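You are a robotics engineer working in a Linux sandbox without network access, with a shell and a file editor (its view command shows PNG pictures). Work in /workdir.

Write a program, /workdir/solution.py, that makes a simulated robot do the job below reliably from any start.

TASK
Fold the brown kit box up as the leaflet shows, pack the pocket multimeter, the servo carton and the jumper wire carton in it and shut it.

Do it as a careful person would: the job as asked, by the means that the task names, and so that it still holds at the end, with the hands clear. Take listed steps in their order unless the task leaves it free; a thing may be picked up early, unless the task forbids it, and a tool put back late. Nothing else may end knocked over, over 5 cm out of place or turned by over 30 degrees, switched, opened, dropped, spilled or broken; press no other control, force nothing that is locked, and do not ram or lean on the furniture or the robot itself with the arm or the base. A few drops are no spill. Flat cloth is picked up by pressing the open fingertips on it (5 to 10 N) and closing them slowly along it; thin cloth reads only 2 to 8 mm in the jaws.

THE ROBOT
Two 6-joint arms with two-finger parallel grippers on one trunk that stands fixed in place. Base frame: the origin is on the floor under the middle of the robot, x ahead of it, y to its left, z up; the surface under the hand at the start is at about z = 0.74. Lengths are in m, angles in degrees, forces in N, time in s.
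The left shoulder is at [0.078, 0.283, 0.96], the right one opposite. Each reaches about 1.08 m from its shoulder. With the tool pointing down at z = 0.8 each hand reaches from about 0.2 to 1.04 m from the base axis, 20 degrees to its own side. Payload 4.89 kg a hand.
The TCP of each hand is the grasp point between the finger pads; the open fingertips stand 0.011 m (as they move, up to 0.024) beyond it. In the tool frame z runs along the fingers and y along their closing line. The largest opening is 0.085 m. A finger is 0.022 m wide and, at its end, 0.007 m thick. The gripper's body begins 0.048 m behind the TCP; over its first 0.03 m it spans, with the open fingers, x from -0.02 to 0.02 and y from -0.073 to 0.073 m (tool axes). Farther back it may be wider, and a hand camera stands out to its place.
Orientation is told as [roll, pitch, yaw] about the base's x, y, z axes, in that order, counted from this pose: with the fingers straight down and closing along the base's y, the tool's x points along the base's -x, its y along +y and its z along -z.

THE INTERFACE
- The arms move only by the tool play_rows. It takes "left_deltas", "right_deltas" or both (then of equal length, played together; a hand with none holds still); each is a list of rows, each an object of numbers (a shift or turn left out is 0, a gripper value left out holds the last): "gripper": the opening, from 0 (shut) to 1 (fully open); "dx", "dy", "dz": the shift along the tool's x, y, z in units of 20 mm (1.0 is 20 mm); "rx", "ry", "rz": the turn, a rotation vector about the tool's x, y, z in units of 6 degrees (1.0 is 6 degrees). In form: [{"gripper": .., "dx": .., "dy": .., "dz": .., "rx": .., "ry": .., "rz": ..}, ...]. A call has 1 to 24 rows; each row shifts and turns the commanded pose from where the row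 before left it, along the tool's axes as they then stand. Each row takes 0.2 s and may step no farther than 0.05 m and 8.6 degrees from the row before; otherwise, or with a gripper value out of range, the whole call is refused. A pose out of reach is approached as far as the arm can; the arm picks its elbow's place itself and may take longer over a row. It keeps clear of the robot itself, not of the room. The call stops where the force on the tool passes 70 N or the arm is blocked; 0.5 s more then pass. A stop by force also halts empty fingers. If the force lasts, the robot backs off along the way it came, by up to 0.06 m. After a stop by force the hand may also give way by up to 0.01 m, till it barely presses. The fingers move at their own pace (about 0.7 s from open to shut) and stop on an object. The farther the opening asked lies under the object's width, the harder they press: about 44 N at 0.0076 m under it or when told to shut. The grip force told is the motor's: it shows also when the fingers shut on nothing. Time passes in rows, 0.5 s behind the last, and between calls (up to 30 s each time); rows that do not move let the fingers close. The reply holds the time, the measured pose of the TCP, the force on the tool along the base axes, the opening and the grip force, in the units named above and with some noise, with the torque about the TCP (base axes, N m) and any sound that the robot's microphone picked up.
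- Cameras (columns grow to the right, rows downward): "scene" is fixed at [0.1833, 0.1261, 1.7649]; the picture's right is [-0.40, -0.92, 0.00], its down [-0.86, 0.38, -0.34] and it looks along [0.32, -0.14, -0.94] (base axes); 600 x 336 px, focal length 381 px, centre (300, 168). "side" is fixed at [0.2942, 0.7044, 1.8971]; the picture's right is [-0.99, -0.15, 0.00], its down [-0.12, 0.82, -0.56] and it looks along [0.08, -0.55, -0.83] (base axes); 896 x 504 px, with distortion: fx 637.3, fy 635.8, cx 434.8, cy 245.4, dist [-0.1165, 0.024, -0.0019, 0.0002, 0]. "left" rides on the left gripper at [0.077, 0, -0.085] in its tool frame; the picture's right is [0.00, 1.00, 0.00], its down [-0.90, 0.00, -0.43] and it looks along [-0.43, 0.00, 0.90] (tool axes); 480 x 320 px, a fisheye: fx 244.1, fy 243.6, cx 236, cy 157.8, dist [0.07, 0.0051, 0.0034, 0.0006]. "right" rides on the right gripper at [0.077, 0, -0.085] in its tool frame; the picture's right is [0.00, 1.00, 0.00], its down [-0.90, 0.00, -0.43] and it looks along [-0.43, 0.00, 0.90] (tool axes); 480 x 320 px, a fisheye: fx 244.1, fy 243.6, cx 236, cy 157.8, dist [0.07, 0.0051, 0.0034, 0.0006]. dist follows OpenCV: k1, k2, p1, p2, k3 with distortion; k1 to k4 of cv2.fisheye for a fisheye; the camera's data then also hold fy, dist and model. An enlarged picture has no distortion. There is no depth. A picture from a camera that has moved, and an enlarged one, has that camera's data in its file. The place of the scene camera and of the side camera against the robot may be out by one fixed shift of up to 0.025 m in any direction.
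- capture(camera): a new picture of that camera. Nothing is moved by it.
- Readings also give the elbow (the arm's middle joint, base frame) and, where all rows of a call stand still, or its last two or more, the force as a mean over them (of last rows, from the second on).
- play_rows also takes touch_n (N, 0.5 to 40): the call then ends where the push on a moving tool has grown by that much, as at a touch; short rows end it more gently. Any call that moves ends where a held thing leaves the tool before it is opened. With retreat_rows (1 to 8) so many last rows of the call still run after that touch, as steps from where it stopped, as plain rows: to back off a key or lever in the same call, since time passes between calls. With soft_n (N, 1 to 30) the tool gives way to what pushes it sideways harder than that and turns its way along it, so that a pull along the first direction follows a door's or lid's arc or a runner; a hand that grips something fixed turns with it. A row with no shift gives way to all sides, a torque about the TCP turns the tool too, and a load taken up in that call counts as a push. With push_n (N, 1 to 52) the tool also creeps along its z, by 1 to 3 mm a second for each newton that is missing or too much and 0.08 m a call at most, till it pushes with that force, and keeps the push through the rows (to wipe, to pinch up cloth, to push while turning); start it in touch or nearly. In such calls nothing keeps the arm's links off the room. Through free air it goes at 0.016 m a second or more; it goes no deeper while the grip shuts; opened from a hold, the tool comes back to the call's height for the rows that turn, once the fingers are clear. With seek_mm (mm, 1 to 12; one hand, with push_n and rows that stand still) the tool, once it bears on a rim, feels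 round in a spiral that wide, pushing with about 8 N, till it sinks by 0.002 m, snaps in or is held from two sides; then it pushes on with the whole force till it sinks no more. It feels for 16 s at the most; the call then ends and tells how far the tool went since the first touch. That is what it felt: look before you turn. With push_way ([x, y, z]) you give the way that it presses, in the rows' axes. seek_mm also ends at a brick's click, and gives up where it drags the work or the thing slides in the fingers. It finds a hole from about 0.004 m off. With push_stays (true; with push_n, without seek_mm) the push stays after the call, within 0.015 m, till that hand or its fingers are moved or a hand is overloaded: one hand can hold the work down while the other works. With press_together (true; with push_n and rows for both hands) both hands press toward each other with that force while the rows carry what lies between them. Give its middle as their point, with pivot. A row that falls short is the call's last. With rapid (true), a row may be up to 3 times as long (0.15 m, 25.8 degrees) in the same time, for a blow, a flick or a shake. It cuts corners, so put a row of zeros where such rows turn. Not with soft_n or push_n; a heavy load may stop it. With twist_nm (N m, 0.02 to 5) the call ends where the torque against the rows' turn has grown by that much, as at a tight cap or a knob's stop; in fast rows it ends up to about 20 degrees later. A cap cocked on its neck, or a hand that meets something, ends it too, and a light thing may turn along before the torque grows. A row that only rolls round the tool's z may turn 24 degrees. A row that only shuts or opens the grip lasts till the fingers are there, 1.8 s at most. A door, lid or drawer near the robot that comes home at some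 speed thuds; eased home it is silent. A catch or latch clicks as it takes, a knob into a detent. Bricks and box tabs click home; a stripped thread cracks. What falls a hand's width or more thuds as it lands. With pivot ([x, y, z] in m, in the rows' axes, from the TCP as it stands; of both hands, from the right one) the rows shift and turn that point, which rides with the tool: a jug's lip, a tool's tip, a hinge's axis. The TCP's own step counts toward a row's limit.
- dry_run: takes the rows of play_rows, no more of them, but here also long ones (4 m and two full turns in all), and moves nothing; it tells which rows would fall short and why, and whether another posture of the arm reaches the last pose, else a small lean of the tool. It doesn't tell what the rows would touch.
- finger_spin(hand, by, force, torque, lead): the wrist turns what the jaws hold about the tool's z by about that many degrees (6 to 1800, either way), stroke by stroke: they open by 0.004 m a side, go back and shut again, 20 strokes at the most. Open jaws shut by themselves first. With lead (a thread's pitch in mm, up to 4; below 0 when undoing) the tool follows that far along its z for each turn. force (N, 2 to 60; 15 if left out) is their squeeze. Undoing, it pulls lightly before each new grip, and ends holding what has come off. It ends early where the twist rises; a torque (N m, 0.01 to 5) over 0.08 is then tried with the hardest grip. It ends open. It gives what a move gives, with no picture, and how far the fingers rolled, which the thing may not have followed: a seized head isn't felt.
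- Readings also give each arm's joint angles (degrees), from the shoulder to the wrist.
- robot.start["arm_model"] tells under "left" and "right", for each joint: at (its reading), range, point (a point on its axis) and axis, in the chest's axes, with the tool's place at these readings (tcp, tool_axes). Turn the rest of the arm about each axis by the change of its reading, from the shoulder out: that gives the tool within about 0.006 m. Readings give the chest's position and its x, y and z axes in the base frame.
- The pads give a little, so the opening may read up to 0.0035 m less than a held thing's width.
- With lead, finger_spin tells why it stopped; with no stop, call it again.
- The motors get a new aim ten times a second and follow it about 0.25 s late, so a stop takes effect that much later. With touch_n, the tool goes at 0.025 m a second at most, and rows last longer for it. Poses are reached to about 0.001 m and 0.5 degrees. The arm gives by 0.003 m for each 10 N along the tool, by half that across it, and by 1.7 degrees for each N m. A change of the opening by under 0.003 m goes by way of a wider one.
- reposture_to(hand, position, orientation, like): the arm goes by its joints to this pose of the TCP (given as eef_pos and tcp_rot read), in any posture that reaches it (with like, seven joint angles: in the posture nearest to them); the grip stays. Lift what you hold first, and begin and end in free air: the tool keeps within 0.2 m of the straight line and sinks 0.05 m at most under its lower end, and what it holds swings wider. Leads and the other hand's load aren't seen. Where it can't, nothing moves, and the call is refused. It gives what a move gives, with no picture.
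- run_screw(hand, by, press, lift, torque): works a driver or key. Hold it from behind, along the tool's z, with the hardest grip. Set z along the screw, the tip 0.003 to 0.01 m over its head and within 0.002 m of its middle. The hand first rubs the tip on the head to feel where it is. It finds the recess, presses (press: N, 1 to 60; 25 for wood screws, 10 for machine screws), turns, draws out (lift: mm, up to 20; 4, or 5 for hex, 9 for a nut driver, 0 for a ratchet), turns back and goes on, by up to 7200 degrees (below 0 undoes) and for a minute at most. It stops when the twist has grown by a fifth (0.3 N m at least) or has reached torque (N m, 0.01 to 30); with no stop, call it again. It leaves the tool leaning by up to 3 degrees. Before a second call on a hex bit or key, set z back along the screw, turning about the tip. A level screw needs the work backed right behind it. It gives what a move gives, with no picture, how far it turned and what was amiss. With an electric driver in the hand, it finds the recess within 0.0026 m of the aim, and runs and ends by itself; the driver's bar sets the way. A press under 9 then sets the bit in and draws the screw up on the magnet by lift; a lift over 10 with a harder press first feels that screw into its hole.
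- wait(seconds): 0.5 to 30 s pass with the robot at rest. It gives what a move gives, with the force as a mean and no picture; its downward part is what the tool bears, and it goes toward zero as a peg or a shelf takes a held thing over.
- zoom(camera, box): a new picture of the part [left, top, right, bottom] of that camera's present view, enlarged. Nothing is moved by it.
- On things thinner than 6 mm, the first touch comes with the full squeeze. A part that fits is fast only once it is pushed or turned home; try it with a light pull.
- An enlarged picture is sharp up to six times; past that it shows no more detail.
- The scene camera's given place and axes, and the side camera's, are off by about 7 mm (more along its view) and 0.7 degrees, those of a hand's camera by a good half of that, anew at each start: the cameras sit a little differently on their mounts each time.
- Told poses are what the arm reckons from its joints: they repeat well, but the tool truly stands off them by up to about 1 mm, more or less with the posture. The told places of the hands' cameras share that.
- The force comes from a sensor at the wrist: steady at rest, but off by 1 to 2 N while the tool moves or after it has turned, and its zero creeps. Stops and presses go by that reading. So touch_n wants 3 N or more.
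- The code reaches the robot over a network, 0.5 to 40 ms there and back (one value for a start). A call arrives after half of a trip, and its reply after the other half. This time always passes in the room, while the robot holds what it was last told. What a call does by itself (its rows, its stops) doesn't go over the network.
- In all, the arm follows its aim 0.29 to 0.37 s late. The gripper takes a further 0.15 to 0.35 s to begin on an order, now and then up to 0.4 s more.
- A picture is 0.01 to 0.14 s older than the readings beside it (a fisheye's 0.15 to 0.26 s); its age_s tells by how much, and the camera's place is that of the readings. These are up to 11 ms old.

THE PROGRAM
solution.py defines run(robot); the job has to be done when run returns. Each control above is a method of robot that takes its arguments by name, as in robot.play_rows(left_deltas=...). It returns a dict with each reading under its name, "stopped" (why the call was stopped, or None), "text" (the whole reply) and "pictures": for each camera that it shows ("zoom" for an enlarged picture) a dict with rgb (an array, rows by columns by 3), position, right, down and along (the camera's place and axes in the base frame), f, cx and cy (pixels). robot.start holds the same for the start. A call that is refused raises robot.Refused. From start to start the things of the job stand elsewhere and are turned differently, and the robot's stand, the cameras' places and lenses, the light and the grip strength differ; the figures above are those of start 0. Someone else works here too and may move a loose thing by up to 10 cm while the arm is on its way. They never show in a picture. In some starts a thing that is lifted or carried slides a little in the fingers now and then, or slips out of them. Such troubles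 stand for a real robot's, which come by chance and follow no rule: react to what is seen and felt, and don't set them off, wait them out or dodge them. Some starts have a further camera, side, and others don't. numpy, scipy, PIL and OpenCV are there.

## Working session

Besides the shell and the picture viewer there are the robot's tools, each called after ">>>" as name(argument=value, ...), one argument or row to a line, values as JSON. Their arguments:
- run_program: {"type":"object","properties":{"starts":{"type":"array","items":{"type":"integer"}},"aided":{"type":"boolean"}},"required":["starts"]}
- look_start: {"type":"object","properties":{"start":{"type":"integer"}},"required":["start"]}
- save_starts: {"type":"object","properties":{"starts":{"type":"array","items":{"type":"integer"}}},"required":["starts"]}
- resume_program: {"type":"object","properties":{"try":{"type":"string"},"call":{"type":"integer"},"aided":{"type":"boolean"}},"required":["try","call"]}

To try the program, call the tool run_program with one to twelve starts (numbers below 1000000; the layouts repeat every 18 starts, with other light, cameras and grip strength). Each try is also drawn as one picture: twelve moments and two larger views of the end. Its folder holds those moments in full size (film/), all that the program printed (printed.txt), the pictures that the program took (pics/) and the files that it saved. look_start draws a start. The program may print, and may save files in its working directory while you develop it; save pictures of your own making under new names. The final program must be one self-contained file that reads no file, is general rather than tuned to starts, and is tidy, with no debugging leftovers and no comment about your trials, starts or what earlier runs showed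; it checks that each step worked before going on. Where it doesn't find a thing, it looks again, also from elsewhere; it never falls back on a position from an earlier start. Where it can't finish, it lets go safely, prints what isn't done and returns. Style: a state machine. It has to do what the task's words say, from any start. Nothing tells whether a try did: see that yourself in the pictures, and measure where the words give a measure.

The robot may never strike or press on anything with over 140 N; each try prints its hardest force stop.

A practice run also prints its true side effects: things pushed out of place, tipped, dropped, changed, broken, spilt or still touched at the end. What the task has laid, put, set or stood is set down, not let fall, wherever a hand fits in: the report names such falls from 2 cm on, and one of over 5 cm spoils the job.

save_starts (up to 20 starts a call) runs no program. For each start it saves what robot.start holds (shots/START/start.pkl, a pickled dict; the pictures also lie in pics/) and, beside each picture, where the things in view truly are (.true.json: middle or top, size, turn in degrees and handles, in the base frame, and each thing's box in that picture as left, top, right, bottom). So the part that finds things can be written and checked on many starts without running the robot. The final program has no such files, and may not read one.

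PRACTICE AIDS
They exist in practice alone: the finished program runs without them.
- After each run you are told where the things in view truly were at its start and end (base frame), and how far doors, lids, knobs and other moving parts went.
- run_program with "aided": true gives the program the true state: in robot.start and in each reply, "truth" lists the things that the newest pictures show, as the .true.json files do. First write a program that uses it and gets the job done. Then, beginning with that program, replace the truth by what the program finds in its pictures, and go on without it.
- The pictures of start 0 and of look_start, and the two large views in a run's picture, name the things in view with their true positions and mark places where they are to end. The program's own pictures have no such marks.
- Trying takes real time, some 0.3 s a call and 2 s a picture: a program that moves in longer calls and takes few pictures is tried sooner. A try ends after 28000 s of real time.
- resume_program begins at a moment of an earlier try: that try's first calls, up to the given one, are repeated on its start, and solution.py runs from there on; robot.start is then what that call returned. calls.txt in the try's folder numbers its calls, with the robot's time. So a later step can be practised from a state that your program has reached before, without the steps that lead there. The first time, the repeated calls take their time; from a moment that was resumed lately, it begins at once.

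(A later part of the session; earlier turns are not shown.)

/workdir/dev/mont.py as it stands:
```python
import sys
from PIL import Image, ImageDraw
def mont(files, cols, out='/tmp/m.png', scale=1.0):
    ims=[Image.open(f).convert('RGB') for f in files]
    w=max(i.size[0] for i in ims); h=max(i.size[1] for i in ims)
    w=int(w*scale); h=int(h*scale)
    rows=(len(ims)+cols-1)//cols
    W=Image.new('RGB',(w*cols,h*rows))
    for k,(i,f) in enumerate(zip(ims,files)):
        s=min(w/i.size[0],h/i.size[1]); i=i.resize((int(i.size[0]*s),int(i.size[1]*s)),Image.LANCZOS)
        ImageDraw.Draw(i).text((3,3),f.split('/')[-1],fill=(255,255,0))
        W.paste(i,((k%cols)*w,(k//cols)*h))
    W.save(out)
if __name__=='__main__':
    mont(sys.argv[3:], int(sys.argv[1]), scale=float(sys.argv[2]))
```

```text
truly, at the end (base frame, m): brown kit box middle [0.382, -0.068, 0.741], turned -161.0 degrees; pocket multimeter middle [0.287, 0.152, 0.748], turned 160.0 degrees; brown kit box inside top [0.383, -0.07, 0.743], turned -161.0 degrees; servo carton middle [0.41, 0.188, 0.75], turned -165.0 degrees; jumper wire carton middle [0.512, 0.15, 0.748], turned 125.0 degrees; brown kit box left front ear middle [0.466, 0.075, 0.741], turned to -0.0 degrees (shut 90.0, open 0.0); brown kit box lid middle [0.45, -0.263, 0.741], turned to 0.0 degrees (shut 90.0, open 0.0); brown kit box front wall middle [0.348, 0.032, 0.741], turned to -0.0 degrees (shut 90.0, open 0.0); brown kit box wall top middle [0.339, 0.058, 0.741], turned to -0.0 degrees (shut 90.0, open 0.0); brown kit box right lid wing middle [0.342, -0.304, 0.741], turned to 0.0 degrees (shut 90.0, open 0.0); brown kit box inner wall middle [0.33, 0.083, 0.741], turned to 0.0 degrees (shut 90.0, open 0.0); brown kit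 box lid flap middle [0.482, -0.354, 0.741], turned to 0.0 degrees (shut 90.0, open 0.0); brown kit box left side middle [0.501, -0.027, 0.741], turned to 0.0 degrees (shut 90.0, open 0.0); brown kit box back wall middle [0.417, -0.168, 0.741], turned to -0.0 degrees (shut 90.0, open 0.0); brown kit box right back ear middle [0.298, -0.209, 0.741], turned to 0.0 degrees (shut 90.0, open 0.0); brown kit box left lid wing middle [0.56, -0.228, 0.741], turned to 0.0 degrees (shut 90.0, open 0.0)
truly, parts that move: brown kit box left lid wing turns from 90 (shut) to 0 (open) degrees: 0 at the start, 0 to 0 on the way, 0 at the end; brown kit box left back ear turns from 90 (shut) to 0 (open) degrees: 0 at the start, 0 to 0 on the way, 0 at the end; brown kit box lid turns from 90 (shut) to 0 (open) degrees: 0 at the start, 0 to 0 on the way, 0 at the end; brown kit box back wall turns from 90 (shut) to 0 (open) degrees: -0 at the start, -0 to -0 on the way, -0 at the end; brown kit box left side turns from 90 (shut) to 0 (open) degrees: 0 at the start, 0 to 0 on the way, 0 at the end; brown kit box lid flap turns from 90 (shut) to 0 (open) degrees: 0 at the start, 0 to 0 on the way, 0 at the end; brown kit box right lid wing turns from 90 (shut) to 0 (open) degrees: 0 at the start, 0 to 0 on the way, 0 at the end; brown kit box inner wall turns from 90 (shut) to 0 (open) degrees: 0 at the start, 0 to 0 on the way, 0 at the end
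12.9 time_s: 12.9
left_eef_pos: [0.4211, 0.0618, 1.0306]
left_tcp_rot: [0.0, 7.9, -180.0]
left_wrist_force: [-2.6, -3.5, 0.3]
left_mean force: [-2.9, -3.83, 0.21]
left_ft_torque: [0.47, -0.22, 0.22]
left_width: 0.0853
left_gripper_force: 0.1
left_joint angles: [31.5, -0.5, 0.0, 109.3, 115.5, 94.1, -148.7]
left_elbow: [0.0531, 0.4159, 1.3849]
right_eef_pos: [0.4188, -0.2877, 1.0319]
right_tcp_rot: [-0.5, 7.7, 175.2]
right_wrist_force: [2.3, 1.1, 1.0]
right_mean force: [2.21, 1.14, 1.2]
right_ft_torque: [-0.14, 0.29, 0.09]
right_width: 0.0853
right_gripper_force: 0.1
right_joint angles: [-0.2, -21.1, 0.0, 125.6, 112.2, 90.1, -175.5]
right_elbow: [-0.0929, -0.4121, 1.3569]
chest position: [-0.0002, 0.0002, 0.96]
chest axes: [[1.0, 0.0, 0.0], [0.0, 1.0, 0.0], [0.0, 0.0, 1.0]]

start 3: the program ran to its end; ended at 11 s after 13 calls; force stops 0; side effects: none; picture: runs/036_start3/film.png
truly, at the start (base frame, m): brown kit box middle [0.398, -0.194, 0.741], turned 168.0 degrees; pocket multimeter middle [0.301, 0.06, 0.748], turned -98.0 degrees; brown kit box inside top [0.398, -0.196, 0.743], turned 168.0 degrees; servo carton middle [0.4, 0.117, 0.75], turned 111.0 degrees; jumper wire carton middle [0.584, 0.049, 0.748], turned 50.0 degrees; box leaflet middle [0.677, -0.257, 0.873], turned -89.0 degrees; brown kit box left side middle [0.521, -0.22, 0.741], turned to 0.0 degrees (shut 90.0, open 0.0); brown kit box left back ear middle [0.499, -0.323, 0.741], turned to 0.0 degrees (shut 90.0, open 0.0); brown kit box left front ear middle [0.543, -0.115, 0.741], turned to -0.0 degrees (shut 90.0, open 0.0); brown kit box left lid wing middle [0.468, -0.423, 0.741], turned to 0.0 degrees (shut 90.0, open 0.0); brown kit box back wall middle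 [0.377, -0.298, 0.741], turned to -0.0 degrees (shut 90.0, open 0.0); brown kit box lid middle [0.356, -0.396, 0.741], turned to 0.0 degrees (shut 90.0, open 0.0); brown kit box front wall middle [0.42, -0.091, 0.741], turned to -0.0 degrees (shut 90.0, open 0.0); yellow patch plug middle [0.4, 0.228, 0.746], turned -90.0 degrees; brown kit box wall top middle [0.426, -0.064, 0.741], turned to -0.0 degrees (shut 90.0, open 0.0); brown kit box inner wall middle [0.431, -0.038, 0.741], turned to 0.0 degrees (shut 90.0, open 0.0)
truly, at the end (base frame, m): brown kit box middle [0.398, -0.194, 0.741], turned 168.0 degrees; pocket multimeter middle [0.301, 0.06, 0.748], turned -98.0 degrees; brown kit box inside top [0.398, -0.196, 0.743], turned 168.0 degrees; servo carton middle [0.4, 0.117, 0.75], turned 111.0 degrees; jumper wire carton middle [0.584, 0.049, 0.748], turned 50.0 degrees; brown kit box wall top middle [0.426, -0.064, 0.741], turned to -0.0 degrees (shut 90.0, open 0.0); brown kit box inner wall middle [0.431, -0.038, 0.741], turned to 0.0 degrees (shut 90.0, open 0.0); brown kit box front wall middle [0.42, -0.091, 0.741], turned to -0.0 degrees (shut 90.0, open 0.0); brown kit box left lid wing middle [0.468, -0.423, 0.741], turned to 0.0 degrees (shut 90.0, open 0.0); brown kit box lid middle [0.356, -0.396, 0.741], turned to 0.0 degrees (shut 90.0, open 0.0); brown kit box lid flap middle [0.336, -0.49, 0.741], turned to 0.0 degrees (shut 90.0, open 0.0); brown kit box left back ear middle [0.499, -0.323, 0.741], turned to 0.0 degrees (shut 90.0, open 0.0); brown kit box left front ear middle [0.543, -0.115, 0.741], turned to -0.0 degrees (shut 90.0, open 0.0); brown kit box right front ear middle [0.298, -0.063, 0.741], turned to -0.0 degrees (shut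 90.0, open 0.0); brown kit box back wall middle [0.377, -0.298, 0.741], turned to -0.0 degrees (shut 90.0, open 0.0); brown kit box left side middle [0.521, -0.22, 0.741], turned to 0.0 degrees (shut 90.0, open 0.0)
truly, parts that move: brown kit box left side turns from 90 (shut) to 0 (open) degrees: 0 at the start, 0 to 0 on the way, 0 at the end; brown kit box left back ear turns from 90 (shut) to 0 (open) degrees: 0 at the start, 0 to 0 on the way, 0 at the end; brown kit box left front ear turns from 90 (shut) to 0 (open) degrees: -0 at the start, -0 to -0 on the way, -0 at the end; brown kit box left lid wing turns from 90 (shut) to 0 (open) degrees: 0 at the start, 0 to 0 on the way, 0 at the end; brown kit box back wall turns from 90 (shut) to 0 (open) degrees: -0 at the start, -0 to -0 on the way, -0 at the end; brown kit box lid turns from 90 (shut) to 0 (open) degrees: 0 at the start, 0 to 0 on the way, 0 at the end; brown kit box front wall turns from 90 (shut) to 0 (open) degrees: -0 at the start, -0 to -0 on the way, -0 at the end; brown kit box wall top turns from 90 (shut) to 0 (open) degrees: -0 at the start, -0 to -0 on the way, -0 at the end
11.4 time_s: 11.4
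left_eef_pos: [0.4261, -0.0615, 1.0357]
left_tcp_rot: [2.4, 5.7, -157.4]
left_wrist_force: [-5.6, -0.7, 3.2]
left_mean force: [-5.33, -0.58, 3.24]
left_ft_torque: [0.09, -0.67, 0.08]
left_width: 0.0852
left_gripper_force: 0.1
left_joint angles: [41.6, 13.2, 0.0, 92.5, 110.3, 94.0, -116.1]
left_elbow: [0.1278, 0.351, 1.3741]
right_eef_pos: [0.4254, -0.4191, 1.0371]
right_tcp_rot: [-2.4, 4.9, 152.7]
right_wrist_force: [5.9, 1.3, 5.0]
right_mean force: [5.76, 1.27, 5.18]
right_ft_torque: [0.04, 0.92, 0.07]
right_width: 0.0852
right_gripper_force: 0.1
right_joint angles: [-22.8, -23.3, 0.0, 125.2, 107.0, 88.0, -175.6]
right_elbow: [-0.092, -0.3481, 1.3498]
chest position: [-0.0, 0.0, 0.9599]
chest axes: [[1.0, 0.0, 0.0], [0.0, 1.0, 0.0], [0.0, 0.0, 1.0]]

start 4: the program ran to its end; ended at 12 s after 13 calls; force stops 0; side effects: none; picture: runs/036_start4/film.png
truly, at the start (base frame, m): brown kit box middle [0.415, -0.209, 0.741], turned 152.0 degrees; pocket multimeter middle [0.326, 0.06, 0.748], turned -15.0 degrees; brown kit box inside top [0.414, -0.21, 0.743], turned 152.0 degrees; servo carton middle [0.41, 0.056, 0.75], turned 103.0 degrees; jumper wire carton middle [0.572, 0.022, 0.748], turned -112.0 degrees; yellow patch plug middle [0.45, 0.178, 0.746], turned -90.0 degrees; yellow patch plug middle [0.45, 0.268, 0.746], turned -90.0 degrees; box leaflet middle [0.736, -0.315, 0.873], turned -88.0 degrees; brown kit box inner wall middle [0.49, -0.067, 0.741], turned to -0.0 degrees (shut 90.0, open 0.0); blue patch plug middle [0.45, 0.323, 0.746], turned -90.0 degrees; yellow patch lead middle [0.349, 0.223, 0.743]; brown kit box wall top middle [0.477, -0.091, 0.741], turned to -0.0 degrees (shut 90.0, open 0.0); brown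 kit box front wall middle [0.464, -0.115, 0.741], turned to -0.0 degrees (shut 90.0, open 0.0); brown kit box left side middle [0.526, -0.268, 0.741], turned to 0.0 degrees (shut 90.0, open 0.0); brown kit box left back ear middle [0.477, -0.361, 0.741], turned to 0.0 degrees (shut 90.0, open 0.0); brown kit box right front ear middle [0.354, -0.055, 0.741], turned to -0.0 degrees (shut 90.0, open 0.0)
truly, at the end (base frame, m): brown kit box middle [0.415, -0.209, 0.741], turned 152.0 degrees; pocket multimeter middle [0.326, 0.06, 0.748], turned -15.0 degrees; brown kit box inside top [0.414, -0.21, 0.743], turned 152.0 degrees; servo carton middle [0.41, 0.056, 0.75], turned 103.0 degrees; jumper wire carton middle [0.572, 0.022, 0.748], turned -112.0 degrees; brown kit box left lid wing middle [0.419, -0.448, 0.741], turned to 0.0 degrees (shut 90.0, open 0.0); brown kit box wall top middle [0.477, -0.091, 0.741], turned to -0.0 degrees (shut 90.0, open 0.0); brown kit box front wall middle [0.464, -0.115, 0.741], turned to -0.0 degrees (shut 90.0, open 0.0); brown kit box inner wall middle [0.49, -0.067, 0.741], turned to -0.0 degrees (shut 90.0, open 0.0); brown kit box left back ear middle [0.477, -0.361, 0.741], turned to 0.0 degrees (shut 90.0, open 0.0); brown kit box right front ear middle [0.354, -0.055, 0.741], turned to -0.0 degrees (shut 90.0, open 0.0); brown kit box lid middle [0.319, -0.391, 0.741], turned to -0.0 degrees (shut 90.0, open 0.0); brown kit box back wall middle [0.366, -0.302, 0.741], turned to -0.0 degrees (shut 90.0, open 0.0); brown kit box right side middle [0.304, -0.15, 0.741], turned to 0.0 degrees (shut 90.0, open 0.0); brown kit box left front ear middle [0.576, -0.173, 0.741], turned to -0.0 degrees (shut 90.0, open 0.0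); brown kit box lid flap middle [0.274, -0.476, 0.741], turned to 0.0 degrees (shut 90.0, open 0.0)
truly, parts that move: brown kit box inner wall turns from 90 (shut) to 0 (open) degrees: -0 at the start, -0 to -0 on the way, -0 at the end; brown kit box wall top turns from 90 (shut) to 0 (open) degrees: -0 at the start, -0 to -0 on the way, -0 at the end; brown kit box front wall turns from 90 (shut) to 0 (open) degrees: -0 at the start, -0 to -0 on the way, -0 at the end; brown kit box left side turns from 90 (shut) to 0 (open) degrees: 0 at the start, 0 to 0 on the way, 0 at the end; brown kit box left back ear turns from 90 (shut) to 0 (open) degrees: 0 at the start, 0 to 0 on the way, 0 at the end; brown kit box right front ear turns from 90 (shut) to 0 (open) degrees: -0 at the start, -0 to -0 on the way, -0 at the end; brown kit box left front ear turns from 90 (shut) to 0 (open) degrees: -0 at the start, -0 to -0 on the way, -0 at the end; brown kit box left lid wing turns from 90 (shut) to 0 (open) degrees: 0 at the start, 0 to 0 on the way, 0 at the end
11.7 time_s: 11.7
left_eef_pos: [0.4434, -0.0761, 1.0359]
left_tcp_rot: [2.2, 5.6, -157.4]
left_wrist_force: [-5.2, -0.5, -0.1]
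left_mean force: [-5.46, -0.71, 0.06]
left_ft_torque: [0.21, -0.83, -0.03]
left_width: 0.0852
left_gripper_force: 0.1
left_joint angles: [41.6, 16.2, 0.0, 88.5, 109.1, 94.1, -116.1]
left_elbow: [0.1439, 0.336, 1.3681]
right_eef_pos: [0.4417, -0.4342, 1.0369]
right_tcp_rot: [-2.4, 4.9, 151.1]
right_wrist_force: [3.0, -5.8, -2.3]
right_mean force: [2.65, -5.65, -1.95]
right_ft_torque: [0.72, 0.13, 0.01]
right_width: 0.0852
right_gripper_force: 0.1
right_joint angles: [-24.0, -20.4, 0.0, 123.6, 108.3, 88.1, -175.1]
right_elbow: [-0.0721, -0.353, 1.358]
chest position: [0.0001, 0.0001, 0.9601]
chest axes: [[1.0, 0.0, 0.0], [0.0, 1.0, 0.0], [0.0, 0.0, 1.0]]

start 5: the program ran to its end; ended at 12 s after 13 calls; force stops 0; side effects: none; picture: runs/036_start5/film.png
truly, at the start (base frame, m): brown kit box middle [0.377, -0.204, 0.741], turned -161.0 degrees; pocket multimeter middle [0.279, 0.069, 0.748], turned 25.0 degrees; brown kit box inside top [0.378, -0.206, 0.743], turned -161.0 degrees; servo carton middle [0.275, 0.176, 0.75], turned 152.0 degrees; jumper wire carton middle [0.49, 0.107, 0.748], turned 42.0 degrees; wiring chart middle [0.697, 0.485, 0.915], turned -90.0 degrees; box leaflet middle [0.676, -0.122, 0.873], turned -85.0 degrees; brown kit box left lid wing middle [0.553, -0.365, 0.741], turned to 0.0 degrees (shut 90.0, open 0.0); brown kit box left back ear middle [0.529, -0.264, 0.741], turned to 0.0 degrees (shut 90.0, open 0.0); yellow patch plug middle [0.4, 0.228, 0.746], turned -90.0 degrees; yellow patch plug middle [0.4, 0.318, 0.746], turned -90.0 degrees; brown kit box lid middle [0.443, -0.399, 0.741], turned to 0.0 degrees (shut 90.0, open 0.0); brown kit box left side middle [0.496, -0.164, 0.741], turned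 to 0.0 degrees (shut 90.0, open 0.0); brown kit box lid flap middle [0.474, -0.49, 0.741], turned to 0.0 degrees (shut 90.0, open 0.0); blue patch plug middle [0.4, 0.373, 0.746], turned -90.0 degrees; brown kit box back wall middle [0.411, -0.304, 0.741], turned to -0.0 degrees (shut 90.0, open 0.0)
truly, at the end (base frame, m): brown kit box middle [0.377, -0.204, 0.741], turned -161.0 degrees; pocket multimeter middle [0.279, 0.069, 0.748], turned 25.0 degrees; brown kit box inside top [0.378, -0.206, 0.743], turned -161.0 degrees; servo carton middle [0.275, 0.176, 0.75], turned 152.0 degrees; jumper wire carton middle [0.49, 0.107, 0.748], turned 42.0 degrees; brown kit box left front ear middle [0.462, -0.062, 0.741], turned to -0.0 degrees (shut 90.0, open 0.0); brown kit box lid middle [0.443, -0.399, 0.741], turned to 0.0 degrees (shut 90.0, open 0.0); brown kit box front wall middle [0.343, -0.104, 0.741], turned to -0.0 degrees (shut 90.0, open 0.0); brown kit box wall top middle [0.334, -0.078, 0.741], turned to -0.0 degrees (shut 90.0, open 0.0); brown kit box right lid wing middle [0.335, -0.439, 0.741], turned to 0.0 degrees (shut 90.0, open 0.0); brown kit box inner wall middle [0.326, -0.052, 0.741], turned to -0.0 degrees (shut 90.0, open 0.0); brown kit box lid flap middle [0.474, -0.49, 0.741], turned to 0.0 degrees (shut 90.0, open 0.0); brown kit box left side middle [0.496, -0.164, 0.741], turned to 0.0 degrees (shut 90.0, open 0.0); brown kit box back wall middle [0.411, -0.304, 0.741], turned to -0.0 degrees (shut 90.0, open 0.0); brown kit box right back ear middle [0.292, -0.344, 0.741], turned to 0.0 degrees (shut 90.0, open 0.0); brown kit box left lid wing middle [0.553, -0.365, 0.741], turned to 0.0 degrees (shut 90.0, open 0.0)
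truly, parts that move: brown kit box left lid wing turns from 90 (shut) to 0 (open) degrees: 0 at the start, 0 to 0 on the way, 0 at the end; brown kit box left back ear turns from 90 (shut) to 0 (open) degrees: 0 at the start, 0 to 0 on the way, 0 at the end; brown kit box lid turns from 90 (shut) to 0 (open) degrees: 0 at the start, 0 to 0 on the way, 0 at the end; brown kit box left side turns from 90 (shut) to 0 (open) degrees: 0 at the start, 0 to 0 on the way, 0 at the end; brown kit box lid flap turns from 90 (shut) to 0 (open) degrees: 0 at the start, 0 to 0 on the way, 0 at the end; brown kit box back wall turns from 90 (shut) to 0 (open) degrees: -0 at the start, -0 to -0 on the way, -0 at the end; brown kit box right side turns from 90 (shut) to 0 (open) degrees: 0 at the start, 0 to 0 on the way, 0 at the end; brown kit box front wall turns from 90 (shut) to 0 (open) degrees: -0 at the start, -0 to -0 on the way, -0 at the end
11.8 time_s: 11.8
left_eef_pos: [0.4062, -0.0716, 1.036]
left_tcp_rot: [2.3, 5.5, -157.2]
left_wrist_force: [-3.9, -0.5, 1.2]
left_mean force: [-3.85, -0.46, 1.31]
left_ft_torque: [0.3, -0.38, 0.09]
left_width: 0.0852
left_gripper_force: 0.2
left_joint angles: [43.7, 12.8, 0.0, 92.8, 110.0, 94.1, -113.8]
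left_elbow: [0.1229, 0.3499, 1.3739]
right_eef_pos: [0.4041, -0.4285, 1.0378]
right_tcp_rot: [-2.3, 4.5, 149.7]
right_wrist_force: [-7.3, -6.2, 1.9]
right_mean force: [-7.43, -5.99, 2.09]
right_ft_torque: [0.95, -1.06, 0.05]
right_width: 0.0852
right_gripper_force: 0.0
right_joint angles: [-25.9, -26.9, 0.0, 126.9, 104.8, 88.0, -175.5]
right_elbow: [-0.11, -0.33, 1.339]
chest position: [0.0001, -0.0002, 0.9601]
chest axes: [[1.0, 0.0, 0.0], [0.0, 1.0, 0.0], [0.0, 0.0, 1.0]]

start 9: the program ran to its end; ended at 12 s after 13 calls; force stops 0; side effects: none; picture: runs/036_start9/film.png
truly, at the start (base frame, m): brown kit box middle [0.517, -0.127, 0.741], turned 163.0 degrees; pocket multimeter middle [0.377, 0.155, 0.748], turned -139.0 degrees; brown kit box inside top [0.516, -0.128, 0.743], turned 163.0 degrees; servo carton middle [0.494, 0.126, 0.75], turned -8.0 degrees; jumper wire carton middle [0.611, 0.151, 0.748], turned -15.0 degrees; brown kit box back wall middle [0.485, -0.227, 0.741], turned to -0.0 degrees (shut 90.0, open 0.0); brown kit box left side middle [0.637, -0.164, 0.741], turned to 0.0 degrees (shut 90.0, open 0.0); yellow patch plug middle [0.5, 0.228, 0.746], turned -90.0 degrees; brown kit box left back ear middle [0.605, -0.265, 0.741], turned to 0.0 degrees (shut 90.0, open 0.0); brown kit box front wall middle [0.549, -0.026, 0.741], turned to -0.0 degrees (shut 90.0, open 0.0); box leaflet middle [0.795, -0.19, 0.873], turned -90.0 degrees; brown kit box right side middle [0.397, -0.089, 0.741], turned to 0.0 degrees (shut 90.0, open 0.0); yellow patch plug middle [0.5, 0.318, 0.746], turned -90.0 degrees; brown kit box wall top middle [0.557, 0.0, 0.741], turned to -0.0 degrees (shut 90.0, open 0.0);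 brown kit box left front ear middle [0.669, -0.062, 0.741], turned to -0.0 degrees (shut 90.0, open 0.0); brown kit box right back ear middle [0.366, -0.189, 0.741], turned to 0.0 degrees (shut 90.0, open 0.0)
truly, at the end (base frame, m): brown kit box middle [0.517, -0.127, 0.741], turned 163.0 degrees; pocket multimeter middle [0.377, 0.155, 0.748], turned -139.0 degrees; brown kit box inside top [0.516, -0.128, 0.743], turned 163.0 degrees; servo carton middle [0.494, 0.126, 0.75], turned -8.0 degrees; jumper wire carton middle [0.611, 0.151, 0.748], turned -15.0 degrees; brown kit box wall top middle [0.557, 0.0, 0.741], turned to -0.0 degrees (shut 90.0, open 0.0); brown kit box inner wall middle [0.565, 0.026, 0.741], turned to -0.0 degrees (shut 90.0, open 0.0); brown kit box left lid wing middle [0.564, -0.361, 0.741], turned to 0.0 degrees (shut 90.0, open 0.0); brown kit box front wall middle [0.549, -0.026, 0.741], turned to -0.0 degrees (shut 90.0, open 0.0); brown kit box lid middle [0.455, -0.323, 0.741], turned to 0.0 degrees (shut 90.0, open 0.0); brown kit box left back ear middle [0.605, -0.265, 0.741], turned to 0.0 degrees (shut 90.0, open 0.0); brown kit box right front ear middle [0.429, 0.014, 0.741], turned to -0.0 degrees (shut 90.0, open 0.0); brown kit box left front ear middle [0.669, -0.062, 0.741], turned to -0.0 degrees (shut 90.0, open 0.0); brown kit box back wall middle [0.485, -0.227, 0.741], turned to -0.0 degrees (shut 90.0, open 0.0); brown kit box lid flap middle [0.426, -0.415, 0.741], turned to 0.0 degrees (shut 90.0, open 0.0); brown kit box right side middle [0.397, -0.089, 0.741], turned to 0.0 degrees (shut 90.0, open 0.0)
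truly, parts that move: brown kit box back wall turns from 90 (shut) to 0 (open) degrees: -0 at the start, -0 to -0 on the way, -0 at the end; brown kit box left side turns from 90 (shut) to 0 (open) degrees: 0 at the start, 0 to 0 on the way, 0 at the end; brown kit box left back ear turns from 90 (shut) to 0 (open) degrees: 0 at the start, 0 to 0 on the way, 0 at the end; brown kit box front wall turns from 90 (shut) to 0 (open) degrees: -0 at the start, -0 to -0 on the way, -0 at the end; brown kit box right side turns from 90 (shut) to 0 (open) degrees: 0 at the start, 0 to 0 on the way, 0 at the end; brown kit box wall top turns from 90 (shut) to 0 (open) degrees: -0 at the start, -0 to -0 on the way, -0 at the end; brown kit box left front ear turns from 90 (shut) to 0 (open) degrees: -0 at the start, -0 to -0 on the way, -0 at the end; brown kit box right back ear turns from 90 (shut) to 0 (open) degrees: 0 at the start, 0 to 0 on the way, 0 at the end
11.8 time_s: 11.8
left_eef_pos: [0.5518, 0.0041, 1.0331]
left_tcp_rot: [0.8, 7.2, -172.5]
left_wrist_force: [2.7, 3.3, 8.4]
left_mean force: [2.7, 3.65, 8.47]
left_ft_torque: [-0.1, 0.51, -0.07]
left_width: 0.085
left_gripper_force: 0.0
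left_joint angles: [29.6, 17.7, 0.0, 87.5, 111.4, 93.7, -143.1]
left_elbow: [0.1689, 0.3498, 1.365]
right_eef_pos: [0.5503, -0.3485, 1.0335]
right_tcp_rot: [-1.4, 6.7, 167.6]
right_wrist_force: [-9.8, -2.3, -6.8]
right_mean force: [-9.83, -1.93, -7.04]
right_ft_torque: [0.3, -1.45, 0.1]
right_width: 0.085
right_gripper_force: 0.1
right_joint angles: [-7.8, -3.3, 0.0, 111.5, 115.0, 89.1, -175.5]
right_elbow: [0.0369, -0.4101, 1.384]
chest position: [-0.0001, -0.0, 0.96]
chest axes: [[1.0, 0.0, 0.0], [0.0, 1.0, 0.0], [0.0, 0.0, 1.0]]

start 10: the program ran to its end; ended at 11 s after 13 calls; force stops 0; side effects: none; picture: runs/036_start10/film.png
truly, at the start (base frame, m): brown kit box middle [0.393, -0.267, 0.741], turned 168.0 degrees; pocket multimeter middle [0.377, 0.057, 0.748], turned -162.0 degrees; brown kit box inside top [0.392, -0.269, 0.743], turned 168.0 degrees; servo carton middle [0.535, -0.007, 0.75], turned 76.0 degrees; jumper wire carton middle [0.472, 0.096, 0.748], turned -63.0 degrees; box leaflet middle [0.694, -0.237, 0.873], turned -90.0 degrees; brown kit box left side middle [0.515, -0.294, 0.741], turned to 0.0 degrees (shut 90.0, open 0.0); brown kit box left back ear middle [0.493, -0.397, 0.741], turned to 0.0 degrees (shut 90.0, open 0.0); brown kit box back wall middle [0.37, -0.37, 0.741], turned to -0.0 degrees (shut 90.0, open 0.0); brown kit box left front ear middle [0.538, -0.189, 0.741], turned to -0.0 degrees (shut 90.0, open 0.0); brown kit box left lid wing middle [0.461, -0.496, 0.741], turned to 0.0 degrees (shut 90.0, open 0.0); yellow patch plug middle [0.399, 0.178, 0.746], turned -90.0 degrees; brown kit box front wall middle [0.415, -0.164, 0.741], turned to -0.0 degrees (shut 90.0, open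 0.0); brown kit box wall top middle [0.421, -0.137, 0.741], turned to -0.0 degrees (shut 90.0, open 0.0); brown kit box lid middle [0.348, -0.469, 0.741], turned to 0.0 degrees (shut 90.0, open 0.0); brown kit box inner wall middle [0.427, -0.111, 0.741], turned to -0.0 degrees (shut 90.0, open 0.0)
truly, at the end (base frame, m): brown kit box middle [0.393, -0.267, 0.741], turned 168.0 degrees; pocket multimeter middle [0.377, 0.057, 0.748], turned -162.0 degrees; brown kit box inside top [0.392, -0.269, 0.743], turned 168.0 degrees; servo carton middle [0.535, -0.007, 0.75], turned 76.0 degrees; jumper wire carton middle [0.472, 0.096, 0.748], turned -63.0 degrees; brown kit box wall top middle [0.421, -0.137, 0.741], turned to -0.0 degrees (shut 90.0, open 0.0); brown kit box inner wall middle [0.427, -0.111, 0.741], turned to -0.0 degrees (shut 90.0, open 0.0); brown kit box front wall middle [0.415, -0.164, 0.741], turned to -0.0 degrees (shut 90.0, open 0.0); brown kit box left lid wing middle [0.461, -0.496, 0.741], turned to 0.0 degrees (shut 90.0, open 0.0); brown kit box lid middle [0.348, -0.469, 0.741], turned to 0.0 degrees (shut 90.0, open 0.0); brown kit box lid flap middle [0.328, -0.562, 0.741], turned to 0.0 degrees (shut 90.0, open 0.0); brown kit box right front ear middle [0.293, -0.135, 0.741], turned to -0.0 degrees (shut 90.0, open 0.0); brown kit box left back ear middle [0.493, -0.397, 0.741], turned to 0.0 degrees (shut 90.0, open 0.0); brown kit box left front ear middle [0.538, -0.189, 0.741], turned to -0.0 degrees (shut 90.0, open 0.0); brown kit box back wall middle [0.37, -0.37, 0.741], turned to -0.0 degrees (shut 90.0, open 0.0); brown kit box right side middle [0.27, -0.24, 0.741], turned to 0.0 degrees (shut 90.0, open 0.0)
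truly, parts that move: brown kit box left side turns from 90 (shut) to 0 (open) degrees: 0 at the start, 0 to 0 on the way, 0 at the end; brown kit box left back ear turns from 90 (shut) to 0 (open) degrees: 0 at the start, 0 to 0 on the way, 0 at the end; brown kit box back wall turns from 90 (shut) to 0 (open) degrees: -0 at the start, -0 to -0 on the way, -0 at the end; brown kit box left front ear turns from 90 (shut) to 0 (open) degrees: -0 at the start, -0 to -0 on the way, -0 at the end; brown kit box left lid wing turns from 90 (shut) to 0 (open) degrees: 0 at the start, 0 to 0 on the way, 0 at the end; brown kit box front wall turns from 90 (shut) to 0 (open) degrees: -0 at the start, -0 to -0 on the way, -0 at the end; brown kit box wall top turns from 90 (shut) to 0 (open) degrees: -0 at the start, -0 to -0 on the way, -0 at the end; brown kit box lid turns from 90 (shut) to 0 (open) degrees: 0 at the start, 0 to 0 on the way, 0 at the end
11.2 time_s: 11.2
left_eef_pos: [0.4182, -0.1336, 1.0376]
left_tcp_rot: [2.7, 4.4, -149.7]
left_wrist_force: [-4.5, 0.7, -1.2]
left_mean force: [-4.45, 0.59, -1.39]
left_ft_torque: [-0.29, -0.66, -0.03]
left_width: 0.0851
left_gripper_force: 0.0
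left_joint angles: [46.7, 20.8, 0.0, 81.8, 106.2, 93.7, -103.2]
left_elbow: [0.158, 0.3052, 1.3569]
right_eef_pos: [0.4154, -0.4942, 1.0398]
right_tcp_rot: [-2.7, 3.4, 140.1]
right_wrist_force: [1.8, -0.2, -1.5]
right_mean force: [1.65, -0.18, -1.42]
right_ft_torque: [-0.04, 0.06, -0.08]
right_width: 0.0851
right_gripper_force: 0.0
right_joint angles: [-35.2, -23.0, 0.0, 124.2, 104.8, 87.5, -175.4]
right_elbow: [-0.0719, -0.318, 1.351]
chest position: [0.0001, -0.0001, 0.9599]
chest axes: [[1.0, 0.0, 0.0], [0.0, 1.0, 0.0], [0.0, 0.0, 1.0]]

start 13: the program ran to its end; ended at 14 s after 13 calls; force stops 0; side effects: none; picture: runs/036_start13/film.png
truly, at the start (base frame, m): brown kit box middle [0.51, -0.166, 0.741], turned 170.0 degrees; pocket multimeter middle [0.378, 0.19, 0.748], turned -130.0 degrees; brown kit box inside top [0.51, -0.167, 0.743], turned 170.0 degrees; servo carton middle [0.505, 0.122, 0.75], turned 179.0 degrees; jumper wire carton middle [0.723, 0.144, 0.748], turned -111.0 degrees; brown kit box left lid wing middle [0.586, -0.392, 0.741], turned to 0.0 degrees (shut 90.0, open 0.0); brown kit box left back ear middle [0.614, -0.292, 0.741], turned to 0.0 degrees (shut 90.0, open 0.0); box leaflet middle [0.781, -0.162, 0.873], turned -93.0 degrees; wiring chart middle [0.797, 0.535, 0.915], turned -90.0 degrees; brown kit box left side middle [0.634, -0.188, 0.741], turned to 0.0 degrees (shut 90.0, open 0.0); brown kit box lid middle [0.473, -0.368, 0.741], turned to 0.0 degrees (shut 90.0, open 0.0); brown kit box back wall middle [0.491, -0.27, 0.741], turned to -0.0 degrees (shut 90.0, open 0.0); brown kit box lid flap middle [0.455, -0.463, 0.741], turned to 0.0 degrees (shut 90.0, open 0.0); yellow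 patch plug middle [0.5, 0.368, 0.746], turned -90.0 degrees; yellow patch plug middle [0.5, 0.278, 0.746], turned -90.0 degrees; brown kit box left front ear middle [0.653, -0.082, 0.741], turned to -0.0 degrees (shut 90.0, open 0.0)
truly, at the end (base frame, m): brown kit box middle [0.51, -0.166, 0.741], turned 170.0 degrees; pocket multimeter middle [0.378, 0.19, 0.748], turned -130.0 degrees; brown kit box inside top [0.51, -0.167, 0.743], turned 170.0 degrees; servo carton middle [0.505, 0.122, 0.75], turned 179.0 degrees; jumper wire carton middle [0.723, 0.144, 0.748], turned -111.0 degrees; brown kit box wall top middle [0.534, -0.035, 0.741], turned to -0.0 degrees (shut 90.0, open 0.0); brown kit box inner wall middle [0.539, -0.008, 0.741], turned to -0.0 degrees (shut 90.0, open 0.0); brown kit box front wall middle [0.529, -0.061, 0.741], turned to -0.0 degrees (shut 90.0, open 0.0); brown kit box left lid wing middle [0.586, -0.392, 0.741], turned to 0.0 degrees (shut 90.0, open 0.0); brown kit box lid middle [0.473, -0.368, 0.741], turned to 0.0 degrees (shut 90.0, open 0.0); brown kit box left front ear middle [0.653, -0.082, 0.741], turned to -0.0 degrees (shut 90.0, open 0.0); brown kit box lid flap middle [0.455, -0.463, 0.741], turned to 0.0 degrees (shut 90.0, open 0.0); brown kit box left back ear middle [0.614, -0.292, 0.741], turned to 0.0 degrees (shut 90.0, open 0.0); brown kit box back wall middle [0.491, -0.27, 0.741], turned to -0.0 degrees (shut 90.0, open 0.0); brown kit box right front ear middle [0.406, -0.037, 0.741], turned to -0.0 degrees (shut 90.0, open 0.0); box leaflet middle [0.781, -0.162, 0.873], turned -93.0 degrees
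truly, parts that move: brown kit box left lid wing turns from 90 (shut) to 0 (open) degrees: 0 at the start, 0 to 0 on the way, 0 at the end; brown kit box left back ear turns from 90 (shut) to 0 (open) degrees: 0 at the start, 0 to 0 on the way, 0 at the end; brown kit box left side turns from 90 (shut) to 0 (open) degrees: 0 at the start, 0 to 0 on the way, 0 at the end; brown kit box lid turns from 90 (shut) to 0 (open) degrees: 0 at the start, 0 to 0 on the way, 0 at the end; brown kit box back wall turns from 90 (shut) to 0 (open) degrees: -0 at the start, -0 to -0 on the way, -0 at the end; brown kit box lid flap turns from 90 (shut) to 0 (open) degrees: 0 at the start, 0 to 0 on the way, 0 at the end; brown kit box left front ear turns from 90 (shut) to 0 (open) degrees: -0 at the start, -0 to -0 on the way, -0 at the end; brown kit box right back ear turns from 90 (shut) to 0 (open) degrees: 0 at the start, 0 to 0 on the way, 0 at the end
14.0 time_s: 14.0
left_eef_pos: [0.5453, -0.035, 1.0328]
left_tcp_rot: [1.1, 7.3, -172.5]
left_wrist_force: [1.5, -1.7, 2.7]
left_mean force: [1.6, -1.77, 2.66]
left_ft_torque: [0.33, 0.21, 0.09]
left_width: 0.0853
left_gripper_force: 0.0
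left_joint angles: [33.0, 20.5, 0.0, 83.7, 110.5, 93.9, -139.8]
left_elbow: [0.1811, 0.3329, 1.358]
right_eef_pos: [0.542, -0.3878, 1.0346]
right_tcp_rot: [-1.8, 6.2, 162.4]
right_wrist_force: [-2.2, -3.4, -5.6]
right_mean force: [-2.22, -3.76, -5.58]
right_ft_torque: [0.4, -0.25, -0.08]
right_width: 0.0853
right_gripper_force: 0.0
right_joint angles: [-12.9, -5.0, 0.0, 112.7, 114.1, 88.7, -175.4]
right_elbow: [0.0249, -0.405, 1.383]
chest position: [0.0, 0.0001, 0.9602]
chest axes: [[1.0, 0.0, 0.0], [0.0, 1.0, 0.0], [0.0, 0.0, 1.0]]

start 14: the program ran to its end; ended at 12 s after 13 calls; force stops 0; side effects: none; picture: runs/036_start14/film.png
truly, at the start (base frame, m): brown kit box middle [0.347, -0.115, 0.741], turned 178.0 degrees; pocket multimeter middle [0.289, 0.16, 0.748], turned 20.0 degrees; brown kit box inside top [0.347, -0.117, 0.743], turned 178.0 degrees; servo carton middle [0.466, 0.079, 0.75], turned -32.0 degrees; jumper wire carton middle [0.449, 0.172, 0.748], turned 17.0 degrees; box leaflet middle [0.658, -0.251, 0.873], turned -95.0 degrees; wiring chart middle [0.697, 0.485, 0.915], turned -90.0 degrees; yellow patch plug middle [0.4, 0.318, 0.746], turned -90.0 degrees; yellow patch plug middle [0.4, 0.228, 0.746], turned -90.0 degrees; blue patch plug middle [0.4, 0.373, 0.746], turned -90.0 degrees; blue patch plug middle [0.4, 0.463, 0.746], turned -90.0 degrees; brown kit box left back ear middle [0.468, -0.225, 0.741], turned to 0.0 degrees (shut 90.0, open 0.0); yellow patch lead middle [0.299, 0.273, 0.743]; brown kit box left lid wing middle [0.454, -0.329, 0.741], turned to 0.0 degrees (shut 90.0, open 0.0); brown kit box left side middle [0.472, -0.12, 0.741], turned to 0.0 degrees (shut 90.0, open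 0.0); blue patch lead middle [0.299, 0.418, 0.743]
truly, at the end (base frame, m): brown kit box middle [0.347, -0.115, 0.741], turned 178.0 degrees; pocket multimeter middle [0.289, 0.16, 0.748], turned 20.0 degrees; brown kit box inside top [0.347, -0.117, 0.743], turned 178.0 degrees; servo carton middle [0.466, 0.079, 0.75], turned -32.0 degrees; jumper wire carton middle [0.449, 0.172, 0.748], turned 17.0 degrees; brown kit box wall top middle [0.352, 0.018, 0.741], turned to -0.0 degrees (shut 90.0, open 0.0); brown kit box front wall middle [0.351, -0.009, 0.741], turned to -0.0 degrees (shut 90.0, open 0.0); brown kit box inner wall middle [0.353, 0.045, 0.742], turned to -0.0 degrees (shut 90.0, open 0.0); brown kit box lid middle [0.339, -0.321, 0.741], turned to 0.0 degrees (shut 90.0, open 0.0); brown kit box left lid wing middle [0.454, -0.329, 0.741], turned to 0.0 degrees (shut 90.0, open 0.0); brown kit box left front ear middle [0.476, -0.013, 0.742], turned to 0.0 degrees (shut 90.0, open 0.0); brown kit box lid flap middle [0.335, -0.417, 0.741], turned to 0.0 degrees (shut 90.0, open 0.0); brown kit box back wall middle [0.343, -0.221, 0.741], turned to -0.0 degrees (shut 90.0, open 0.0); brown kit box left back ear middle [0.468, -0.225, 0.741], turned to 0.0 degrees (shut 90.0, open 0.0); brown kit box right front ear middle [0.226, -0.003, 0.741], turned to -0.0 degrees (shut 90.0, open 0.0); brown kit box right lid wing middle [0.223, -0.32, 0.741], turned to 0.0 degrees (shut 90.0, open 0.0)
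truly, parts that move: brown kit box left back ear turns from 90 (shut) to 0 (open) degrees: 0 at the start, 0 to 0 on the way, 0 at the end; brown kit box left lid wing turns from 90 (shut) to 0 (open) degrees: 0 at the start, 0 to 0 on the way, 0 at the end; brown kit box left side turns from 90 (shut) to 0 (open) degrees: 0 at the start, 0 to 0 on the way, 0 at the end; brown kit box back wall turns from 90 (shut) to 0 (open) degrees: -0 at the start, -0 to -0 on the way, -0 at the end; brown kit box lid turns from 90 (shut) to 0 (open) degrees: 0 at the start, 0 to 0 on the way, 0 at the end; brown kit box inner wall turns from 90 (shut) to 0 (open) degrees: -0 at the start, -0 to -0 on the way, -0 at the end; brown kit box wall top turns from 90 (shut) to 0 (open) degrees: -0 at the start, -0 to -0 on the way, -0 at the end; brown kit box front wall turns from 90 (shut) to 0 (open) degrees: -0 at the start, -0 to -0 on the way, -0 at the end
12.3 time_s: 12.3
left_eef_pos: [0.3822, 0.0159, 1.0319]
left_tcp_rot: [0.8, 7.5, -172.5]
left_wrist_force: [4.0, 4.1, -0.8]
left_mean force: [4.06, 4.02, -0.51]
left_ft_torque: [-0.43, 0.34, -0.1]
left_width: 0.0853
left_gripper_force: 0.2
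left_joint angles: [38.7, 1.1, 0.0, 107.2, 114.0, 94.9, -134.0]
left_elbow: [0.0621, 0.409, 1.3852]
right_eef_pos: [0.3796, -0.3368, 1.0342]
right_tcp_rot: [-1.6, 6.5, 164.9]
right_wrist_force: [1.6, -3.4, 0.0]
right_mean force: [1.51, -3.55, 0.08]
right_ft_torque: [0.43, 0.2, 0.02]
right_width: 0.0853
right_gripper_force: 0.0
right_joint angles: [-10.2, -30.3, 0.0, 129.7, 106.0, 88.9, -175.1]
right_elbow: [-0.1499, -0.3749, 1.327]
chest position: [0.0001, -0.0001, 0.9598]
chest axes: [[1.0, 0.0, 0.0], [0.0, 1.0, 0.0], [0.0, 0.0, 1.0]]

start 15: the program ran to its end; ended at 12 s after 13 calls; force stops 0; side effects: none; picture: runs/036_start15/film.png
truly, at the start (base frame, m): brown kit box middle [0.492, -0.223, 0.741], turned -179.0 degrees; pocket multimeter middle [0.377, 0.08, 0.748], turned -177.0 degrees; brown kit box inside top [0.492, -0.225, 0.743], turned -179.0 degrees; servo carton middle [0.453, 0.068, 0.75], turned 74.0 degrees; jumper wire carton middle [0.639, 0.026, 0.748], turned 166.0 degrees; yellow patch plug middle [0.5, 0.178, 0.746], turned -90.0 degrees; yellow patch plug middle [0.5, 0.268, 0.746], turned -90.0 degrees; yellow patch lead middle [0.399, 0.223, 0.743]; blue patch plug middle [0.5, 0.323, 0.746], turned -90.0 degrees; brown kit box inner wall middle [0.488, -0.063, 0.741], turned to 0.0 degrees (shut 90.0, open 0.0); brown kit box back wall middle [0.494, -0.329, 0.741], turned to -0.0 degrees (shut 90.0, open 0.0); brown kit box left back ear middle [0.619, -0.325, 0.741], turned to 0.0 degrees (shut 90.0, open 0.0); brown kit box lid middle [0.496, -0.429, 0.741], turned to 0.0 degrees (shut 90.0, open 0.0); brown kit box left lid wing middle [0.611, -0.43, 0.741], turned to 0.0 degrees (shut 90.0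, open 0.0); brown kit box wall top middle [0.489, -0.09, 0.741], turned to -0.0 degrees (shut 90.0, open 0.0); brown kit box left front ear middle [0.615, -0.113, 0.741], turned to -0.0 degrees (shut 90.0, open 0.0)
truly, at the end (base frame, m): brown kit box middle [0.492, -0.223, 0.741], turned -179.0 degrees; pocket multimeter middle [0.377, 0.08, 0.748], turned -177.0 degrees; brown kit box inside top [0.492, -0.225, 0.743], turned -179.0 degrees; servo carton middle [0.453, 0.068, 0.75], turned 74.0 degrees; jumper wire carton middle [0.639, 0.026, 0.748], turned 166.0 degrees; brown kit box lid middle [0.496, -0.429, 0.741], turned to 0.0 degrees (shut 90.0, open 0.0); brown kit box wall top middle [0.489, -0.09, 0.741], turned to -0.0 degrees (shut 90.0, open 0.0); brown kit box front wall middle [0.489, -0.117, 0.741], turned to -0.0 degrees (shut 90.0, open 0.0); brown kit box inner wall middle [0.488, -0.063, 0.741], turned to 0.0 degrees (shut 90.0, open 0.0); brown kit box lid flap middle [0.498, -0.525, 0.741], turned to 0.0 degrees (shut 90.0, open 0.0); brown kit box left lid wing middle [0.611, -0.43, 0.741], turned to 0.0 degrees (shut 90.0, open 0.0); brown kit box left front ear middle [0.615, -0.113, 0.741], turned to -0.0 degrees (shut 90.0, open 0.0); brown kit box back wall middle [0.494, -0.329, 0.741], turned to -0.0 degrees (shut 90.0, open 0.0); brown kit box right lid wing middle [0.381, -0.435, 0.741], turned to 0.0 degrees (shut 90.0, open 0.0); brown kit box left back ear middle [0.619, -0.325, 0.741], turned to 0.0 degrees (shut 90.0, open 0.0); brown kit box right front ear middle [0.364, -0.118, 0.741], turned to -0.0 degrees (shut 90.0, open 0.0)
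truly, parts that move: brown kit box inner wall turns from 90 (shut) to 0 (open) degrees: 0 at the start, 0 to 0 on the way, 0 at the end; brown kit box back wall turns from 90 (shut) to 0 (open) degrees: -0 at the start, -0 to -0 on the way, -0 at the end; brown kit box left back ear turns from 90 (shut) to 0 (open) degrees: 0 at the start, 0 to 0 on the way, 0 at the end; brown kit box lid turns from 90 (shut) to 0 (open) degrees: 0 at the start, 0 to 0 on the way, 0 at the end; brown kit box left lid wing turns from 90 (shut) to 0 (open) degrees: 0 at the start, 0 to 0 on the way, 0 at the end; brown kit box wall top turns from 90 (shut) to 0 (open) degrees: -0 at the start, -0 to -0 on the way, -0 at the end; brown kit box left front ear turns from 90 (shut) to 0 (open) degrees: -0 at the start, -0 to -0 on the way, -0 at the end; brown kit box left side turns from 90 (shut) to 0 (open) degrees: 0 at the start, 0 to 0 on the way, 0 at the end
11.6 time_s: 11.6
left_eef_pos: [0.5209, -0.0902, 1.0363]
left_tcp_rot: [2.3, 5.5, -157.3]
left_wrist_force: [4.4, 0.6, -2.0]
left_mean force: [4.49, 0.65, -1.85]
left_ft_torque: [0.04, 0.76, -0.18]
left_width: 0.0852
left_gripper_force: 0.0
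left_joint angles: [38.0, 24.2, 0.0, 77.5, 106.3, 93.7, -119.5]
left_elbow: [0.193, 0.307, 1.348]
right_eef_pos: [0.5198, -0.4476, 1.036]
right_tcp_rot: [-2.4, 4.9, 153.6]
right_wrist_force: [-2.1, -1.1, 2.4]
right_mean force: [-2.33, -1.11, 2.34]
right_ft_torque: [0.04, -0.33, -0.02]
right_width: 0.0852
right_gripper_force: 0.0
right_joint angles: [-21.4, -7.9, 0.0, 114.6, 111.8, 88.0, -175.1]
right_elbow: [0.0079, -0.3923, 1.381]
chest position: [0.0001, 0.0, 0.9601]
chest axes: [[1.0, 0.0, 0.0], [0.0, 1.0, 0.0], [0.0, 0.0, 1.0]]

start 17: the program ran to its end; ended at 13 s after 13 calls; force stops 0; side effects: none; picture: runs/036_start17/film.png
truly, at the start (base frame, m): brown kit box middle [0.456, -0.155, 0.741], turned 175.0 degrees; pocket multimeter middle [0.342, 0.15, 0.748], turned -134.0 degrees; brown kit box inside top [0.455, -0.156, 0.743], turned 175.0 degrees; servo carton middle [0.476, 0.164, 0.75], turned 120.0 degrees; jumper wire carton middle [0.598, 0.186, 0.748], turned -172.0 degrees; yellow patch plug middle [0.45, 0.278, 0.746], turned -90.0 degrees; brown kit box left back ear middle [0.571, -0.271, 0.741], turned to 0.0 degrees (shut 90.0, open 0.0); box leaflet middle [0.744, -0.091, 0.873], turned -89.0 degrees; brown kit box left side middle [0.581, -0.166, 0.741], turned to 0.0 degrees (shut 90.0, open 0.0); yellow patch plug middle [0.45, 0.368, 0.746], turned -90.0 degrees; brown kit box left lid wing middle [0.551, -0.374, 0.741], turned to 0.0 degrees (shut 90.0, open 0.0); brown kit box inner wall middle [0.471, 0.005, 0.741], turned to -0.0 degrees (shut 90.0, open 0.0); brown kit box back wall middle [0.446, -0.26, 0.741], turned to -0.0 degrees (shut 90.0, open 0.0); yellow patch lead middle [0.349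, 0.323, 0.743]; blue patch plug middle [0.45, 0.423, 0.746], turned -90.0 degrees; brown kit box wall top middle [0.468, -0.022, 0.741], turned to -0.0 degrees (shut 90.0, open 0.0)
truly, at the end (base frame, m): brown kit box middle [0.456, -0.155, 0.741], turned 175.0 degrees; pocket multimeter middle [0.342, 0.15, 0.748], turned -134.0 degrees; brown kit box inside top [0.455, -0.156, 0.743], turned 175.0 degrees; servo carton middle [0.476, 0.164, 0.75], turned 120.0 degrees; jumper wire carton middle [0.598, 0.186, 0.748], turned -172.0 degrees; brown kit box wall top middle [0.468, -0.022, 0.741], turned to -0.0 degrees (shut 90.0, open 0.0); brown kit box inner wall middle [0.471, 0.005, 0.741], turned to -0.0 degrees (shut 90.0, open 0.0); brown kit box front wall middle [0.466, -0.049, 0.741], turned to -0.0 degrees (shut 90.0, open 0.0); brown kit box lid middle [0.436, -0.36, 0.741], turned to 0.0 degrees (shut 90.0, open 0.0); brown kit box left lid wing middle [0.551, -0.374, 0.741], turned to 0.0 degrees (shut 90.0, open 0.0); brown kit box left front ear middle [0.591, -0.059, 0.741], turned to -0.0 degrees (shut 90.0, open 0.0); brown kit box lid flap middle [0.427, -0.456, 0.741], turned to 0.0 degrees (shut 90.0, open 0.0); brown kit box back wall middle [0.446, -0.26, 0.741], turned to -0.0 degrees (shut 90.0, open 0.0); brown kit box left back ear middle [0.571, -0.271, 0.741], turned to 0.0 degrees (shut 90.0, open 0.0); brown kit box right front ear middle [0.341, -0.036, 0.741], turned to -0.0 degrees (shut 90.0, open 0.0); box leaflet middle [0.744, -0.091, 0.873], turned -89.0 degrees
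truly, parts that move: brown kit box left back ear turns from 90 (shut) to 0 (open) degrees: 0 at the start, 0 to 0 on the way, 0 at the end; brown kit box left side turns from 90 (shut) to 0 (open) degrees: 0 at the start, 0 to 0 on the way, 0 at the end; brown kit box left lid wing turns from 90 (shut) to 0 (open) degrees: 0 at the start, 0 to 0 on the way, 0 at the end; brown kit box inner wall turns from 90 (shut) to 0 (open) degrees: -0 at the start, -0 to -0 on the way, -0 at the end; brown kit box back wall turns from 90 (shut) to 0 (open) degrees: -0 at the start, -0 to -0 on the way, -0 at the end; brown kit box wall top turns from 90 (shut) to 0 (open) degrees: -0 at the start, -0 to -0 on the way, -0 at the end; brown kit box lid turns from 90 (shut) to 0 (open) degrees: 0 at the start, 0 to 0 on the way, 0 at the end; brown kit box left front ear turns from 90 (shut) to 0 (open) degrees: -0 at the start, -0 to -0 on the way, -0 at the end
12.4 time_s: 12.4
left_eef_pos: [0.491, -0.0233, 1.0323]
left_tcp_rot: [0.8, 7.3, -172.3]
left_wrist_force: [5.1, -7.2, 2.0]
left_mean force: [4.96, -7.17, 2.02]
left_ft_torque: [1.14, 0.88, 0.29]
left_width: 0.085
left_gripper_force: 0.1
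left_joint angles: [35.0, 14.5, 0.0, 91.7, 112.1, 94.4, -137.5]
left_elbow: [0.1431, 0.3532, 1.371]
right_eef_pos: [0.4881, -0.3759, 1.0345]
right_tcp_rot: [-1.6, 6.4, 162.4]
right_wrist_force: [-2.2, 1.7, -11.1]
right_mean force: [-2.08, 1.52, -11.04]
right_ft_torque: [-0.18, -0.65, -0.05]
right_width: 0.085
right_gripper_force: 0.1
right_joint angles: [-12.9, -13.0, 0.0, 119.4, 112.9, 88.9, -175.3]
right_elbow: [-0.0321, -0.3919, 1.3742]
chest position: [0.0002, -0.0, 0.9601]
chest axes: [[1.0, 0.0, 0.0], [0.0, 1.0, 0.0], [0.0, 0.0, 1.0]]
```

```bash
cd /workdir/dev; ls ../runs/036_start0/pics | tr '\n' ' '; python3 mont.py 4 0.8 $(for s in 0 2 4 5 9 10 13 14 15 17; do ls ../runs/036_start$s/pics/00[45]_*.png; done)
```

```text
000_left.json 000_left.png 000_right.json 000_right.png 000_scene.json 000_scene.png 000_side.json 000_side.png 004_left.json 004_left.png 005_right.json 005_right.png 009_left.json 009_left.png 010_right.json 010_right.png 014_left.json 014_left.png 015_right.json 015_right.png 
```

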